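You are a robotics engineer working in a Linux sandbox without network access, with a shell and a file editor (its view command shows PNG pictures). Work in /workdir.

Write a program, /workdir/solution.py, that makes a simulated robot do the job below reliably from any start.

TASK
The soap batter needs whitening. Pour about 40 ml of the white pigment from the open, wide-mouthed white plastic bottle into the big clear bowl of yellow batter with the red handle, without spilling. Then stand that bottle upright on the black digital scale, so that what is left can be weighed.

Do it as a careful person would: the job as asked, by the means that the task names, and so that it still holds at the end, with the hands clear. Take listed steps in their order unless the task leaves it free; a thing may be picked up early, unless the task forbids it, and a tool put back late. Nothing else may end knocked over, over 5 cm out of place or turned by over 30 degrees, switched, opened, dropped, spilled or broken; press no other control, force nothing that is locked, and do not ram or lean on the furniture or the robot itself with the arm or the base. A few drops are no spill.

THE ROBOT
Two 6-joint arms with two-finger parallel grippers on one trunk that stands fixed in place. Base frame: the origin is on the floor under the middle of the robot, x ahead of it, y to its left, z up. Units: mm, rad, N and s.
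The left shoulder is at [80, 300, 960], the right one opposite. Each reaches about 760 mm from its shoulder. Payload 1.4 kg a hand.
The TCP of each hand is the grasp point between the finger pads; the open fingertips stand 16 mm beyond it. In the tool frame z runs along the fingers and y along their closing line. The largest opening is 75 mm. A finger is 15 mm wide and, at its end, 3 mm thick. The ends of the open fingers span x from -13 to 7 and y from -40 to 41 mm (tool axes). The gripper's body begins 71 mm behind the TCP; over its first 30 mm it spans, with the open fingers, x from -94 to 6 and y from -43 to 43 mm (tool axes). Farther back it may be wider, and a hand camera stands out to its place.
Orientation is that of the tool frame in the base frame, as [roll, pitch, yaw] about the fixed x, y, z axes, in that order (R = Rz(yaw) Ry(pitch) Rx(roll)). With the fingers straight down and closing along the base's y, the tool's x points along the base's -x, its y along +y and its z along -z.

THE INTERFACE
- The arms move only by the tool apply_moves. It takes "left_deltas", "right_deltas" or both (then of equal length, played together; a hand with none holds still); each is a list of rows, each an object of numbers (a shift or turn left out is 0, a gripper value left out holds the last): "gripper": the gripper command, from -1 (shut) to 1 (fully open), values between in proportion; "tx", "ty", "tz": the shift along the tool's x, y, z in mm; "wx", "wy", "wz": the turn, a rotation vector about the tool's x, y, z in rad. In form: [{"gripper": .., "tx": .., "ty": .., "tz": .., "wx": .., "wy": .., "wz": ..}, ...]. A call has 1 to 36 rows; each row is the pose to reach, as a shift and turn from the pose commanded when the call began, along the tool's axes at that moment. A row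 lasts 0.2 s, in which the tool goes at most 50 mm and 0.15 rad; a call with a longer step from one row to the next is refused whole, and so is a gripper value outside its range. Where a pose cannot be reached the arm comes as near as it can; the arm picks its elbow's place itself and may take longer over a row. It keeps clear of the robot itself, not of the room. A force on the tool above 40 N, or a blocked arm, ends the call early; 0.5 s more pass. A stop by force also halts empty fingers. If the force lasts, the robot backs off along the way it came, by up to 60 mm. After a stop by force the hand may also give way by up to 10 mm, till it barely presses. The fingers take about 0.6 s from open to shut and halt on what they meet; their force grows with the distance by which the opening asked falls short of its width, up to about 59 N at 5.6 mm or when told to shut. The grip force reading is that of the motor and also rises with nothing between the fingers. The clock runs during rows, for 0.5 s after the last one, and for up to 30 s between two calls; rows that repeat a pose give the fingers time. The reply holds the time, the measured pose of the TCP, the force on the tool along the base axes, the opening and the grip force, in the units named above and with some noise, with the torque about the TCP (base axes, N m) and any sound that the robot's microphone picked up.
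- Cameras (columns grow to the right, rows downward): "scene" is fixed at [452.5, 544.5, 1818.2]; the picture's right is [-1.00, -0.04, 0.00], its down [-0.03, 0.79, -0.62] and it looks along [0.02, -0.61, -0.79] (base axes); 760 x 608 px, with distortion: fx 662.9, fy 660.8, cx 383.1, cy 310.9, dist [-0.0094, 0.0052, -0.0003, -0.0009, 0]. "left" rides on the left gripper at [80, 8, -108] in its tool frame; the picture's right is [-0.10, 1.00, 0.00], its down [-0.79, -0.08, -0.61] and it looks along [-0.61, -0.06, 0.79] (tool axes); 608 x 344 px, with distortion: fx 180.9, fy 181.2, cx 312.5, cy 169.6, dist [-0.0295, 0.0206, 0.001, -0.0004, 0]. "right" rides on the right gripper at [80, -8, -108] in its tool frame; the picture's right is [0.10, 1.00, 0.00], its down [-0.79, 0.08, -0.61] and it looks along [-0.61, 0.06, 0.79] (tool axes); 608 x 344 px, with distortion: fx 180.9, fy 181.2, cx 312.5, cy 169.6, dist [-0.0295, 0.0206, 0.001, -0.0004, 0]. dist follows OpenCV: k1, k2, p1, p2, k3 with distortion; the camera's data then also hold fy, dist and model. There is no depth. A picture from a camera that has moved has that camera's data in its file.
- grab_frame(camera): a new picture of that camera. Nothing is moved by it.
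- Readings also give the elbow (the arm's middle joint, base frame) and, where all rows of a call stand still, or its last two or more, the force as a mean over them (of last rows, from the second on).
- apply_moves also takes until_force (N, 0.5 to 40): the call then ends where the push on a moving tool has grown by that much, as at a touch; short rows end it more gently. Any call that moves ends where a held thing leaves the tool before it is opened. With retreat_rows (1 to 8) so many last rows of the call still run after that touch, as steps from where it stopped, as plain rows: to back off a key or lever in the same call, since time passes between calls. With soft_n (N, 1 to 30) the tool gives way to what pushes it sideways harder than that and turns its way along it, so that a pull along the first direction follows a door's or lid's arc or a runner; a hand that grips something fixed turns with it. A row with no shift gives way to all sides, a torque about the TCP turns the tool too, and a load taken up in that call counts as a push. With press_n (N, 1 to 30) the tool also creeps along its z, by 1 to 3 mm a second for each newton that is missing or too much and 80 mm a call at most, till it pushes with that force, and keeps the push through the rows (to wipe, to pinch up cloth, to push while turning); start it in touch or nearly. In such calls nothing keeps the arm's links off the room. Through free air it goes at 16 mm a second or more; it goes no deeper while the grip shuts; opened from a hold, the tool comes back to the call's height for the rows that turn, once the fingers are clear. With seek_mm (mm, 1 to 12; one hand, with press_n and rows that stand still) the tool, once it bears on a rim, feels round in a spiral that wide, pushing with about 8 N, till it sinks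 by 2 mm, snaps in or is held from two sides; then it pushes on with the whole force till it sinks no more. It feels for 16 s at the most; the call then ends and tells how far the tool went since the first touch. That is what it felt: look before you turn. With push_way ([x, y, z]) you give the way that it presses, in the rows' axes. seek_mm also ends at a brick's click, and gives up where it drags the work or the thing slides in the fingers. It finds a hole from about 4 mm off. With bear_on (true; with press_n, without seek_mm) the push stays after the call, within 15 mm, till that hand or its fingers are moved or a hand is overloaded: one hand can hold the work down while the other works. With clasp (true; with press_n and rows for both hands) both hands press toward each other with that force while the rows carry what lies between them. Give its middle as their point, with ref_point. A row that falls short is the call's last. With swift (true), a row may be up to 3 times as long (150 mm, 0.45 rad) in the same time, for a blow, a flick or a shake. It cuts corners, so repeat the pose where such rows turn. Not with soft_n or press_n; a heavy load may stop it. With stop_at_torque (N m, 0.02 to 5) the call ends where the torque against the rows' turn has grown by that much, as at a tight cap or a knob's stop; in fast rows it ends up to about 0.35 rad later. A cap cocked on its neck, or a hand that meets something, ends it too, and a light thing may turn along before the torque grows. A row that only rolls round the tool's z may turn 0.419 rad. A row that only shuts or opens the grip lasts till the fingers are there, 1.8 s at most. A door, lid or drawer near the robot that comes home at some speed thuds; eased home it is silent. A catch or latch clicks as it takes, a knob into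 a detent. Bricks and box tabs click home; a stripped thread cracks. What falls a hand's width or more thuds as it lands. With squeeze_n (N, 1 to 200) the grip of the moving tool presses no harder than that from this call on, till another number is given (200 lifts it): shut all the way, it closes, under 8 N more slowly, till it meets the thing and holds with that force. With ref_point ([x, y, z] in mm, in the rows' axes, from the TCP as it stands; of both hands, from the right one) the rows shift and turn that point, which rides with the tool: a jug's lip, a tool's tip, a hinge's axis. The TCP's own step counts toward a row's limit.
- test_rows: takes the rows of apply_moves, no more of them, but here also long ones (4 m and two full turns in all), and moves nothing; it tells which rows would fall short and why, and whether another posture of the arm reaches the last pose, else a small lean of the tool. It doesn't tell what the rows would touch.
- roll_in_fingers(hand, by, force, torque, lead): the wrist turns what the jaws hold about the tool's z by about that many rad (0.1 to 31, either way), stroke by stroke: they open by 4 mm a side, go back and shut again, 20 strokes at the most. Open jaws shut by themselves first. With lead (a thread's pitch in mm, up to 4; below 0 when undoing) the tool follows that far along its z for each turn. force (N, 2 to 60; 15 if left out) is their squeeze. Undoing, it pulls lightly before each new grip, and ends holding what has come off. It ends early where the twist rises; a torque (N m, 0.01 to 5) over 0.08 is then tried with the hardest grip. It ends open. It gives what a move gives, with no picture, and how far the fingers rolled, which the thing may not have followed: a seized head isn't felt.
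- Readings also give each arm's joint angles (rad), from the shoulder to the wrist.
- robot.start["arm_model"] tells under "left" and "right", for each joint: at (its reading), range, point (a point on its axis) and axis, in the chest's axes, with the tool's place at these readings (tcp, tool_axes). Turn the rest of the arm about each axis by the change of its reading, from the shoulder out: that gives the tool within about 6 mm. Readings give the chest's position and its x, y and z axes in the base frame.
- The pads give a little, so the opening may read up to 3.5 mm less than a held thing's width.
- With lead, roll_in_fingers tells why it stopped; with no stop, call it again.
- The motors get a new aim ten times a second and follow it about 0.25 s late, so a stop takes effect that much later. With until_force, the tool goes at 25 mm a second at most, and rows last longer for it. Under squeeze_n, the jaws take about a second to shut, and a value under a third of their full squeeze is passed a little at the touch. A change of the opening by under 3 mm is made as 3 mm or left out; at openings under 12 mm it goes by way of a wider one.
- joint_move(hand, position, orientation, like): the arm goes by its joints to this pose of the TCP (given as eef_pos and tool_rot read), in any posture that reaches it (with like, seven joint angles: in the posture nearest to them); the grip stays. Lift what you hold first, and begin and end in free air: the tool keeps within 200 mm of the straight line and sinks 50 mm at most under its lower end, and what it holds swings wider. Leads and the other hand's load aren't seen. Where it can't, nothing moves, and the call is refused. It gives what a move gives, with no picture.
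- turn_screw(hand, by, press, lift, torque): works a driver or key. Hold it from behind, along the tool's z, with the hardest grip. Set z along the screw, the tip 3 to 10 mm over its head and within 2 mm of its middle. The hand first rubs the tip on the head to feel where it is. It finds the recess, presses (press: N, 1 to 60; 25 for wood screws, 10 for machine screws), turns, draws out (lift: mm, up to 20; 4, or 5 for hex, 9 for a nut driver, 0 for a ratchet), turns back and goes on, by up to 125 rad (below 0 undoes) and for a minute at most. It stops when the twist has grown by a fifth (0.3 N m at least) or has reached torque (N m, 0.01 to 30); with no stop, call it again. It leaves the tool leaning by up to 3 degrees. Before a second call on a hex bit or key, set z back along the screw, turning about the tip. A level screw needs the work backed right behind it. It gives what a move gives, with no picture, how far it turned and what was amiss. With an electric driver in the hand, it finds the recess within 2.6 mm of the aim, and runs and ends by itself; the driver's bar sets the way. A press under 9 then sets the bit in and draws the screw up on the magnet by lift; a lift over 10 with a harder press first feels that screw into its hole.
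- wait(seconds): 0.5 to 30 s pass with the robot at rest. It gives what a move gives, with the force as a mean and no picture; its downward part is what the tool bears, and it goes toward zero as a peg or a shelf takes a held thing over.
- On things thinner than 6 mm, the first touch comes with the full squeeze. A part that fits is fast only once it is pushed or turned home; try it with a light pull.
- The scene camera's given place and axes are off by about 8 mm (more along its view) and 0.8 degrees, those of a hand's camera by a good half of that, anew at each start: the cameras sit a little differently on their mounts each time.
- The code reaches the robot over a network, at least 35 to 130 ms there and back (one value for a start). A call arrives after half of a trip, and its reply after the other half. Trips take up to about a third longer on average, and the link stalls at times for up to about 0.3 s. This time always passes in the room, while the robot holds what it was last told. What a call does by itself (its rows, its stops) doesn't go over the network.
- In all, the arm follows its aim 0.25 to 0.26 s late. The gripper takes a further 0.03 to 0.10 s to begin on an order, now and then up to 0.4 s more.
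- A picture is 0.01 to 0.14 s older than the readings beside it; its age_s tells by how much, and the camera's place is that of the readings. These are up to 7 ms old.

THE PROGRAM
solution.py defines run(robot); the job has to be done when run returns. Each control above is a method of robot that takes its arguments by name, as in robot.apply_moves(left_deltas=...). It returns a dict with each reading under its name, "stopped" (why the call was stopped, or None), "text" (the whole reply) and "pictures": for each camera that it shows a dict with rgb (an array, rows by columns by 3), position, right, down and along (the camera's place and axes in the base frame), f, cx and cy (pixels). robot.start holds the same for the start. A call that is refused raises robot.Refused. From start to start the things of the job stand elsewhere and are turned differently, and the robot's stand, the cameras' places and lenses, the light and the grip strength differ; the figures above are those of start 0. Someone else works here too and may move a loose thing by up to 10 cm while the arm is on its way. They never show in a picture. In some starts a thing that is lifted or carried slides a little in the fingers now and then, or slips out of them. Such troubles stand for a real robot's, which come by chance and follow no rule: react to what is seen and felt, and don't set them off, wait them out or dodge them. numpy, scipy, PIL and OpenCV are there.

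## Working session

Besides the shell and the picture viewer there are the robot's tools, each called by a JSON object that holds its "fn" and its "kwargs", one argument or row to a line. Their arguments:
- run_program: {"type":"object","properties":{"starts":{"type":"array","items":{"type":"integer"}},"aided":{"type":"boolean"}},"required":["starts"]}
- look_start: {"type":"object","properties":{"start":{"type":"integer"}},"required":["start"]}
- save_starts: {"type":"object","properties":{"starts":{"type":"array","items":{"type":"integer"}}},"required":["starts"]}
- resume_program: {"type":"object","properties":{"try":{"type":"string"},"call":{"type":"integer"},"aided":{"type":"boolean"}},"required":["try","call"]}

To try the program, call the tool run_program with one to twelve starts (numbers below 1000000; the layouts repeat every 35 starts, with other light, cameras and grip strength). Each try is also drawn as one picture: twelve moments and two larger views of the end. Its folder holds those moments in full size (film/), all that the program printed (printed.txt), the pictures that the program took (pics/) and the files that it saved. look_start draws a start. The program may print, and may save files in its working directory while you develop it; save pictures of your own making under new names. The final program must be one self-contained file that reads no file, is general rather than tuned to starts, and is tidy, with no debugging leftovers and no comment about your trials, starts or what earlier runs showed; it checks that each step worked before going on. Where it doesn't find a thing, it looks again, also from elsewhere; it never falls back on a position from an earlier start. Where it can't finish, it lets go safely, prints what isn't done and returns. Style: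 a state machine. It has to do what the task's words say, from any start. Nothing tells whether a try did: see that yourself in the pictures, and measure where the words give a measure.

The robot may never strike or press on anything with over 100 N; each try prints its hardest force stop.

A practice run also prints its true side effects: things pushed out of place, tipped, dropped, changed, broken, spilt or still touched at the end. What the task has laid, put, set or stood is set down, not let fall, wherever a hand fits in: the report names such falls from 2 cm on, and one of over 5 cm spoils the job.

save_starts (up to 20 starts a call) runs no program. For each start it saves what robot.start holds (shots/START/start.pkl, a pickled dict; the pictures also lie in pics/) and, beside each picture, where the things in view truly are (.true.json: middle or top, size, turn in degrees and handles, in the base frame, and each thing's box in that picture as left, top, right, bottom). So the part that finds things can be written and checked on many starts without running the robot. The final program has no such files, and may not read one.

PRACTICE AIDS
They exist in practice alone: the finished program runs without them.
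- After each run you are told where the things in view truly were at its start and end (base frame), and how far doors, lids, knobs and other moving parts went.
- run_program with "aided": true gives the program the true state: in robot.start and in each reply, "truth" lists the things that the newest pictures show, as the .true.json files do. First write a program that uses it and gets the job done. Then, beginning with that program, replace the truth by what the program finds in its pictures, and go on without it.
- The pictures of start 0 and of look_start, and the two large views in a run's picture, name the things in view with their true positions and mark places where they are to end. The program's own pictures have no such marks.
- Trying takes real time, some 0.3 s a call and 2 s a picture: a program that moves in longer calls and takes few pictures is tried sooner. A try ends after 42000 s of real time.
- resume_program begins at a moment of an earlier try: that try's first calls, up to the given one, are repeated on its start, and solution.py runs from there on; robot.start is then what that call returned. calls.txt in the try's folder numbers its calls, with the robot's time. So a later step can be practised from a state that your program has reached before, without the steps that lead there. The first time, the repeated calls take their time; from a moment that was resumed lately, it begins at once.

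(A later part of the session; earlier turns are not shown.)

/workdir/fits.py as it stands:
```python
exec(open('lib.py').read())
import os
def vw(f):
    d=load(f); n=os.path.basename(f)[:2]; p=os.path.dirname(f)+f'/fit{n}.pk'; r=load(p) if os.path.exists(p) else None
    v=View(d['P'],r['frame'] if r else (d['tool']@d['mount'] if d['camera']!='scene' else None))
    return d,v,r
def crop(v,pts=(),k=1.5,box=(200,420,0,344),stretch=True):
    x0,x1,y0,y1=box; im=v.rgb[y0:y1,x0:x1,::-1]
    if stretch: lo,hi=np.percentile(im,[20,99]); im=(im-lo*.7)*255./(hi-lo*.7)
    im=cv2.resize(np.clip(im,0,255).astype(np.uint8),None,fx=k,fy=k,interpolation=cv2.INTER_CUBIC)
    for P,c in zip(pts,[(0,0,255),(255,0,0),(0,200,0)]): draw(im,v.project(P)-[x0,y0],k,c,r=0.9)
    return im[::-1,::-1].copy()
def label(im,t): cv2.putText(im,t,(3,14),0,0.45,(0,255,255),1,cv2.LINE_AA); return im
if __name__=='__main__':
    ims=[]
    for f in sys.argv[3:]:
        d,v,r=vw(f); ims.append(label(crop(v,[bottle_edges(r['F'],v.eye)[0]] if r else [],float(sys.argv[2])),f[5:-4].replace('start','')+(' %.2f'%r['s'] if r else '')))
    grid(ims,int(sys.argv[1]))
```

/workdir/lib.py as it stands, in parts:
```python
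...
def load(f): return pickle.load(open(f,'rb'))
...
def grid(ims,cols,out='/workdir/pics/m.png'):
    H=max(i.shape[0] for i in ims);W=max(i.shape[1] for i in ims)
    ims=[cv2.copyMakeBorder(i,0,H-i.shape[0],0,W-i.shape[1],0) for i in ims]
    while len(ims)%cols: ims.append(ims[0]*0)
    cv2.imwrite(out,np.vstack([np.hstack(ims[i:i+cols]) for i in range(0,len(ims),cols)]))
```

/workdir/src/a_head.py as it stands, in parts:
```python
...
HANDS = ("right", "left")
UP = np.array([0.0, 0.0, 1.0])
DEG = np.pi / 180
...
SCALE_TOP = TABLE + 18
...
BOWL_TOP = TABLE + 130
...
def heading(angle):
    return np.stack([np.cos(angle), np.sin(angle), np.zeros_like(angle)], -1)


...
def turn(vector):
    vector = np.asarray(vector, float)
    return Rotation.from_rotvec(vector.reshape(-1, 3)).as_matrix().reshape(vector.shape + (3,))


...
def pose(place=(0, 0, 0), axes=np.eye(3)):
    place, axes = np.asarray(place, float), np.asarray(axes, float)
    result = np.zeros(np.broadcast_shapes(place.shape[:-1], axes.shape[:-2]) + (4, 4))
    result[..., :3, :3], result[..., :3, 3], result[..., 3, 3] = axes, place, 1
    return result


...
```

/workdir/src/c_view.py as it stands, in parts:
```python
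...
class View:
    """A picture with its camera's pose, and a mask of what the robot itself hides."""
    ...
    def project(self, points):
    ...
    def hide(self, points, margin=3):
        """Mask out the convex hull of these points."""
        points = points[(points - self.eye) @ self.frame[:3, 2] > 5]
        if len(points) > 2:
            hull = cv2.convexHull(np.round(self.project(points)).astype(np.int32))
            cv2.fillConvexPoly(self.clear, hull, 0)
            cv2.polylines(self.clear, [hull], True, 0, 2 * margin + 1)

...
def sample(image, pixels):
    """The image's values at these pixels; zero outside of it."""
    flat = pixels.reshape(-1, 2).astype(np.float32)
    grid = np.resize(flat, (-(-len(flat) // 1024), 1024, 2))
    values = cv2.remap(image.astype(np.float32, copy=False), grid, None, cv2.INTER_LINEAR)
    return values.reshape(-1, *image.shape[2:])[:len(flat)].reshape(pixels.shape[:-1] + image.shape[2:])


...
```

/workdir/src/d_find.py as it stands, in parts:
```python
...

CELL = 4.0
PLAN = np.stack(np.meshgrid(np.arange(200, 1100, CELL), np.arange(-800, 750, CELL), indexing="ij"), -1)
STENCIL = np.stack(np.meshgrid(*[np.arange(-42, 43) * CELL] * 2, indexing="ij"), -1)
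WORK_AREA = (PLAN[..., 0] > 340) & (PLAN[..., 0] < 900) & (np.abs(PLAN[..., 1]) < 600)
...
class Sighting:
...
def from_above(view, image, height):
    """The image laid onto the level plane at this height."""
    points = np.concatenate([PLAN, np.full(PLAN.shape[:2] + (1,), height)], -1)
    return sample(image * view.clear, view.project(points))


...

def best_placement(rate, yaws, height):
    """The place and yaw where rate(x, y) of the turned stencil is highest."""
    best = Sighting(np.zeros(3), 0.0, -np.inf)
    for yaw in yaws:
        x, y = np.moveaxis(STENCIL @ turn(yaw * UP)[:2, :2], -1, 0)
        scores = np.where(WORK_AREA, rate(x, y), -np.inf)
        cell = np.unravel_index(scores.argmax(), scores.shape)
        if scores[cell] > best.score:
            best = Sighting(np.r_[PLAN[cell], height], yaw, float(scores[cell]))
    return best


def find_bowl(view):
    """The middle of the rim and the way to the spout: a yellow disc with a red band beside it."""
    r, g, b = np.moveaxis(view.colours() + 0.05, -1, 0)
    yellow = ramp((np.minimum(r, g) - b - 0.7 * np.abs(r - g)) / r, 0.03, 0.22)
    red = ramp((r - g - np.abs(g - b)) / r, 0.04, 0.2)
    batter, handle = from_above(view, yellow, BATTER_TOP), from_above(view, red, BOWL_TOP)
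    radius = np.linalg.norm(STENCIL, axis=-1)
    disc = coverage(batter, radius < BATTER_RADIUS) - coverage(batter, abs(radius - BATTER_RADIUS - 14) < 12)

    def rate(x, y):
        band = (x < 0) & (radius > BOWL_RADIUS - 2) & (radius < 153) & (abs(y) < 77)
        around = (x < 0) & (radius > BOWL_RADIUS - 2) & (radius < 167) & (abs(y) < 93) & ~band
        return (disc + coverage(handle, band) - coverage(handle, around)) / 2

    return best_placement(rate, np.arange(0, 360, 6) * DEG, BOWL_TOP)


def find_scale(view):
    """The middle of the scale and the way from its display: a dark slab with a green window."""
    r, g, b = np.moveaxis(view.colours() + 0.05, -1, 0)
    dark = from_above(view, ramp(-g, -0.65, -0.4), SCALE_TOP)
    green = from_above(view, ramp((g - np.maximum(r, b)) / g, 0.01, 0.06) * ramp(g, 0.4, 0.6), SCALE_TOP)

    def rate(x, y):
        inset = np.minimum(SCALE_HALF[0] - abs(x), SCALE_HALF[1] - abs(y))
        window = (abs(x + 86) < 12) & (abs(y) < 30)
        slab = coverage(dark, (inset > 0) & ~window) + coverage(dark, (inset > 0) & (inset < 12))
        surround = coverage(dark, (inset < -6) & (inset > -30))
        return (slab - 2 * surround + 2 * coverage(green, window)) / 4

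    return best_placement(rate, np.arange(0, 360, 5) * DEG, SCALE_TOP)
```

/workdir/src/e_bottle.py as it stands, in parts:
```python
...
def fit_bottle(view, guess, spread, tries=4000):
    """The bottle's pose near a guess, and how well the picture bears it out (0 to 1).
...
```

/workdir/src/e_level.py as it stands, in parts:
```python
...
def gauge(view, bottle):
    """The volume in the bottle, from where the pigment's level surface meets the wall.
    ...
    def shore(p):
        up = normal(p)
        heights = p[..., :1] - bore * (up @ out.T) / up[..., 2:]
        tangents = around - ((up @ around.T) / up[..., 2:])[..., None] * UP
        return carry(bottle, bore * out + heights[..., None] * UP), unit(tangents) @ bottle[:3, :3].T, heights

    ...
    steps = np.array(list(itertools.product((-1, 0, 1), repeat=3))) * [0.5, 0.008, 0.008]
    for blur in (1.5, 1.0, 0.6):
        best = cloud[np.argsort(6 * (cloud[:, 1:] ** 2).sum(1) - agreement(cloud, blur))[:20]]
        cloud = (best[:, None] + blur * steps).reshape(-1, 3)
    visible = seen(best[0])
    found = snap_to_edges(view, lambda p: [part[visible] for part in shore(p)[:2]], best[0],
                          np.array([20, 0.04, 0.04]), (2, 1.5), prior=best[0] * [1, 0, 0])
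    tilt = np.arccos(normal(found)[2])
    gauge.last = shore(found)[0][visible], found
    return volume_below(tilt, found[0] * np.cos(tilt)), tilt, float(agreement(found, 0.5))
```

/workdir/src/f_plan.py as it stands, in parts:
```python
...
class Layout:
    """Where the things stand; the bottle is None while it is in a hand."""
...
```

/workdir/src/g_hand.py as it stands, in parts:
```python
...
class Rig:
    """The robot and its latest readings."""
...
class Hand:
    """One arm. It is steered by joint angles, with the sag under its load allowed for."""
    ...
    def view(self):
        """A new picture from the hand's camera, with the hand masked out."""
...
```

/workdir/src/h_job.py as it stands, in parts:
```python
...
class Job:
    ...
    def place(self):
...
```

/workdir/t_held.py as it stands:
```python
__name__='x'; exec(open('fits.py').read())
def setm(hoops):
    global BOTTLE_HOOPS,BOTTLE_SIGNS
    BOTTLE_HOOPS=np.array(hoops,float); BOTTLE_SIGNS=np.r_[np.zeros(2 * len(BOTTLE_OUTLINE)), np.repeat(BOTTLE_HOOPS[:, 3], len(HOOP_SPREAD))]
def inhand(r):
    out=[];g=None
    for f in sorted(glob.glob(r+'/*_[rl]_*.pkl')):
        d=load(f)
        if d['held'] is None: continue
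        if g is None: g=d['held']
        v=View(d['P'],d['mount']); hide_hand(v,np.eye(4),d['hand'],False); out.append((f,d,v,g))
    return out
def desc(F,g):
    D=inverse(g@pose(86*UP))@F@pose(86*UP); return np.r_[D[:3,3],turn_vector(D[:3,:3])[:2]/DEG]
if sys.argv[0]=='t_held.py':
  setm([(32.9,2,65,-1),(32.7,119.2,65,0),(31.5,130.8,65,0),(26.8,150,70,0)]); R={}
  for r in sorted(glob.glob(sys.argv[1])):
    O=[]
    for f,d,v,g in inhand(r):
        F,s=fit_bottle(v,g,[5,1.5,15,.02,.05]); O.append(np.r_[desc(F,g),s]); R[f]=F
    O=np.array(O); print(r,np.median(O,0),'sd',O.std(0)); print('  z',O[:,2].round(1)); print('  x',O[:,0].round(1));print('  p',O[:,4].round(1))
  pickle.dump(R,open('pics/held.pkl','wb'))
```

View /workdir/pics/m.png

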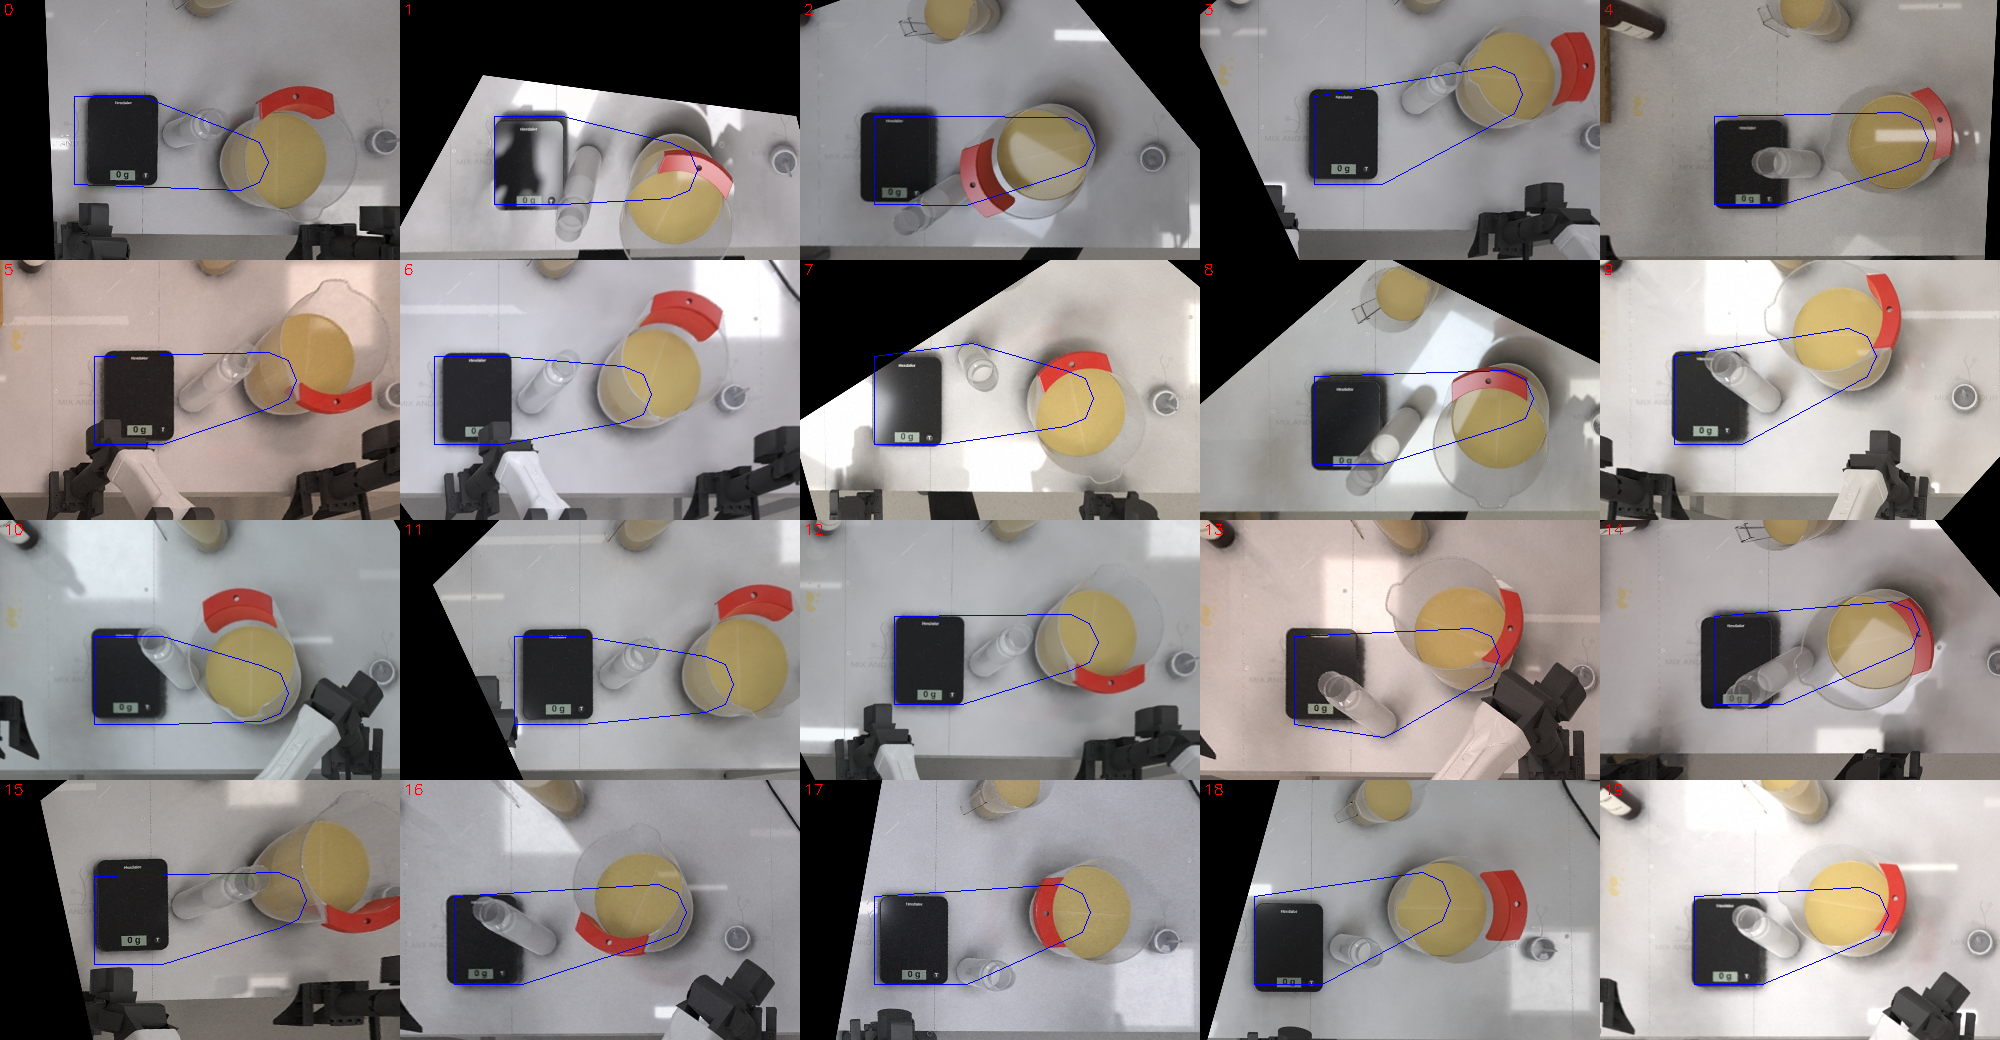

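```bash
cd /workdir && cp -r src src_c3 && python3 - <<'E'
import re
def sub(f,a,b):
    s=open(f).read(); assert s.count(a)==1,(f,a,s.count(a)); open(f,'w').write(s.replace(a,b))
f='src/d_find.py'
sub(f,'''    """The image laid onto the level plane at this height."""
    points = np.concatenate([PLAN, np.full(PLAN.shape[:2] + (1,), height)], -1)
    return sample(image * view.clear, view.project(points))
''','''    """An image of values from 0 to 1 laid onto the level plane at this height; one half where hidden."""
    points = np.concatenate([PLAN, np.full(PLAN.shape[:2] + (1,), height)], -1)
    return 0.5 + sample((image - 0.5) * view.clear, view.project(points))
''')
sub(f,'''def best_placement(rate, yaws, height):
    """The place and yaw where rate(x, y) of the turned stencil is highest."""
    best = Sighting(np.zeros(3), 0.0, -np.inf)
''','''def best_placement(rate, yaws, height, last):
    """The place and yaw where rate(x, y) of the turned stencil is highest.

    Given a last sighting, the search keeps near it, and its place holds against all but clearly better ones.
    """
    favour = np.where(WORK_AREA, 0.0, -np.inf)
    if last:
        distance = np.linalg.norm(PLAN - last.place[:2], axis=-1)
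        favour = np.select([distance < 9, distance < FARTHEST_MOVE], [0.04, 0], -np.inf)
    best = Sighting(np.zeros(3), 0.0, -np.inf)
''')
sub(f,"scores = np.where(WORK_AREA, rate(x, y), -np.inf)","scores = rate(x, y) + favour")
sub(f,"def find_bowl(view):","def find_bowl(view, last=None):")
sub(f,"def find_scale(view):","def find_scale(view, last=None):")
sub(f,"* DEG, BOWL_TOP)","* DEG, BOWL_TOP, last)")
sub(f,"* DEG, SCALE_TOP)","* DEG, SCALE_TOP, last)")
sub(f,"CELL = 4.0\n","CELL = 4.0\nFARTHEST_MOVE = 130.0\n")
sub('src/e_level.py',"    gauge.last = shore(found)[0][visible], found\n","")
E
cat > t_conf.py <<'E'
__name__='x'; exec(open('fits.py').read())
class R_: pass
rng=np.random.default_rng(0); ims=[]
for f in sorted(glob.glob(sys.argv[1])):
    d=load(f); r=R_(); r.start=d['last']; rig=Rig(r); v=View(d['P']); L=Layout(**{k:Sighting(**x) for k,x in d['layout'].items()})
    for n in HANDS:
        h=Hand(rig,n)
        if n==d.get('hand'): h.offset=d['offset']; h.arm.base=h.arm.base+d['offset']; h.held=d['held']
        h.hide(v)
    o=[]
    for find,s in ((find_bowl,L.bowl),(find_scale,L.scale)):
        a=find(v,s); x=[]
        for dist in (25,40,40,70):
            w=Sighting(s.place+dist*heading(rng.uniform(0,7)),s.yaw,1); b=find(v,w); x.append('%d'%np.linalg.norm(b.place-s.place))
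        o.append('%.2f d%.0f moved->%s'%(a.score,np.linalg.norm(a.place-s.place),','.join(x)))
    print(f[5:25],*o,sep='  |  ')
    im=d['P']['rgb'][:,:,::-1].copy(); im[v.clear==0,0]=255; ims.append(cv2.resize(im,None,fx=.5,fy=.5,interpolation=cv2.INTER_AREA))
grid(ims,5)
E
python3 t_conf.py 'runs/01[36]_*/*s60.pkl'
```

```text
013_start2/16_s_s60.  |  0.57 d0 moved->0,0,0,0  |  0.86 d0 moved->0,0,0,0
013_start3/15_s_s60.  |  0.31 d6 moved->5,5,5,5  |  0.99 d0 moved->0,0,0,0
013_start5/16_s_s60.  |  0.44 d8 moved->12,12,12,12  |  0.73 d4 moved->4,4,4,4
016_start10/17_s_s60  |  0.28 d8 moved->28,32,32,32  |  0.91 d0 moved->0,0,0,0
016_start5/14_s_s60.  |  0.71 d0 moved->0,0,0,0  |  0.72 d4 moved->4,4,4,4
016_start6/14_s_s60.  |  0.63 d4 moved->4,4,4,4  |  0.74 d0 moved->0,0,0,0
016_start7/14_s_s60.  |  0.85 d0 moved->0,0,0,0  |  0.62 d0 moved->0,0,0,0
016_start8/14_s_s60.  |  0.83 d4 moved->4,4,4,4  |  0.80 d0 moved->0,0,0,0
016_start9/14_s_s60.  |  0.64 d4 moved->4,4,4,4  |  0.85 d4 moved->4,4,4,4
```

View /workdir/pics/m.png

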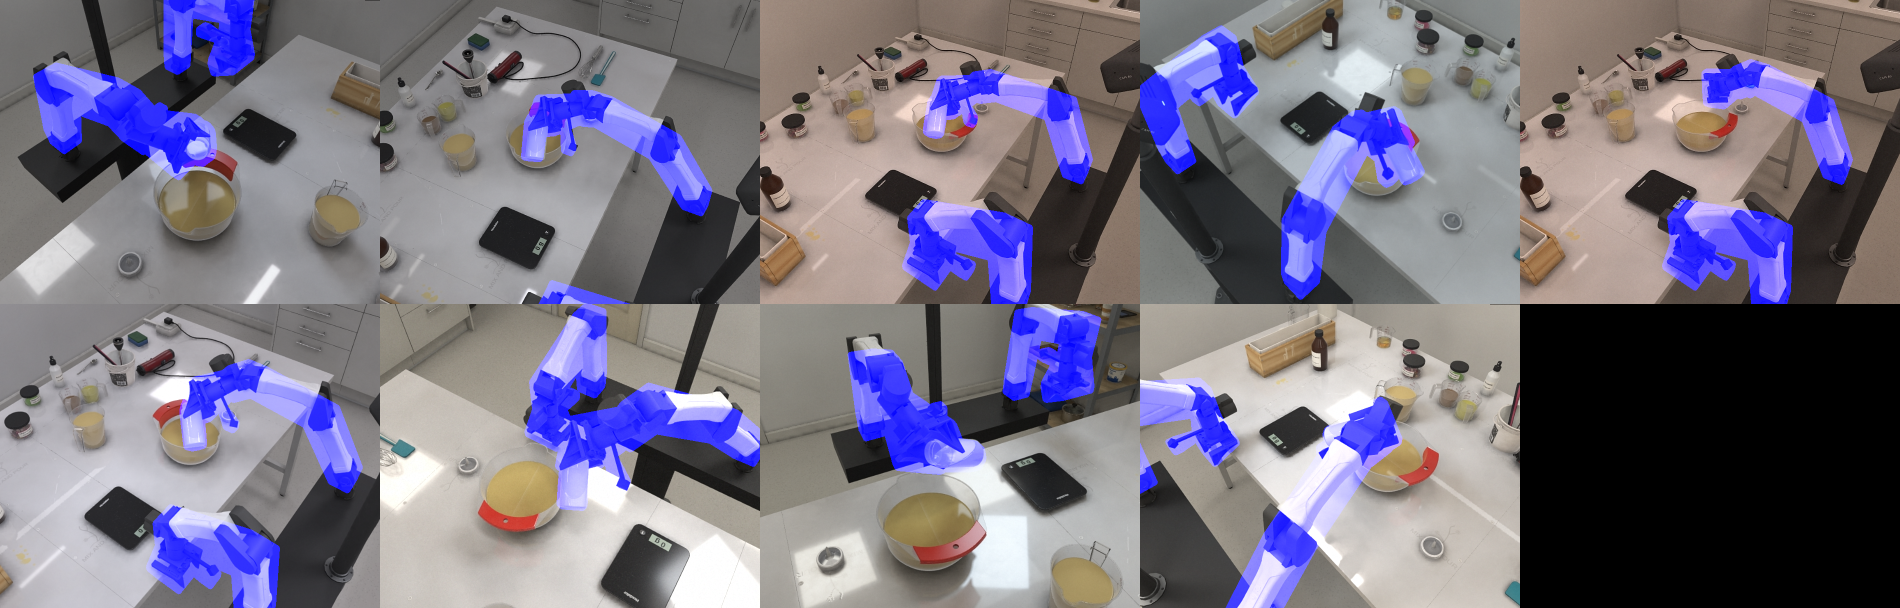

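```bash
cd /workdir && cat > t_slide.py <<'E'
exec(open('t_held.py').read())
UNS=np.diag([1,1/0.955,1,1]); rng=np.random.default_rng(1)
def slid(H,z,p,x=0): return H@pose(86*UP)@pose([x,0,z],turn([0,p*DEG,0]))@pose(-86*UP)
N=[4,1,12,.01,.04]; W=[8,1.5,22,.015,.12]
for r in sorted(glob.glob(sys.argv[1])):
    A=inhand(r); H=A[0][3]; g=H; o=[]
    for f,d,v,_ in A[1::max(1,len(A)//4)]:
        v.frame=UNS@d['mount']; Fn,sn=fit_bottle(v,g,N); Fw,sw=fit_bottle(v,g,W,12000); F=Fn if sn>sw else Fw
        G=slid(F,rng.choice([15,30,45]),rng.choice([0,10,-10])); Gn,tn=fit_bottle(v,G,N); Gw,tw=fit_bottle(v,G,W,12000)
        fm=lambda F,s:'%.2f[%3.0f %3.0f %3.0f]'%(s,*desc(F,g)[[0,2,4]])
        print(f[5:28].ljust(24),'narrow',fm(Fn,sn),'wide',fm(Fw,sw),'| from',fm(G,0)[4:],fm(Gn,tn),fm(Gw,tw))
E
time python3 t_slide.py 'runs/01[245]_*'
```

```text
012_start1/09_r_lift.fe  narrow 0.55[ -7 -32   1] wide 0.56[ -4 -31  -0] | from [ -4  -1  10] 0.48[ -7 -32   4] 0.56[ -4 -31  -0]
012_start1/10_r_place.f  narrow 0.52[ -5 -32  -0] wide 0.52[ -5 -32  -0] | from [ -6  13 -10] 0.45[ -3 -30  -7] 0.52[ -5 -32  -0]
014_start1/10_r_lift.fe  narrow 0.55[  1  -6  -0] wide 0.55[  1  -6  -0] | from [  1   9  -0] 0.55[  1  -6  -0] 0.55[  1  -6  -0]
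014_start1/11_r_place.f  narrow 0.55[  1  -5  -0] wide 0.55[  1  -5  -0] | from [  1  40 -10] 0.49[  8  -1  -2] 0.51[  8  -1  -2]
014_start4/08_r_lift.fe  narrow 0.43[ -3  -2  -1] wide 0.43[ -3  -2  -1] | from [ -4  13  -1] 0.43[ -3  -2  -1] 0.43[ -3  -2  -1]
014_start4/09_r_place.f  narrow 0.45[ -6  -5  -4] wide 0.48[ -4  -4  -5] | from [ -8  41   5] 0.30[ -6  14   5] 0.47[ -5  -2  -2]
015_start1/11_r_lift.fe  narrow 0.45[  1   1  -0] wide 0.46[  1   1  -2] | from [  1  16 -12] 0.41[  4  -3  -8] 0.45[  1   0  -3]
015_start1/12_r_place.f  narrow 0.47[  4  -3  -2] wide 0.49[  4  -3  -2] | from [  3  12   8] 0.48[  3  -1   1] 0.50[  4  -3  -1]
015_start4/08_r_lift.fe  narrow 0.39[  1   0   1] wide 0.37[  1  -1  -2] | from [  2  30  11] 0.35[  3   2  10] 0.36[  3   0   3]
015_start4/09_r_place.f  narrow 0.35[ -3  -2  -2] wide 0.35[ -5  -3  -4] | from [ -3  13  -2] 0.35[ -5  -3  -4] 0.34[ -5  -3  -4]
real	0m14.036s
user	0m13.002s
sys	0m1.433s
```

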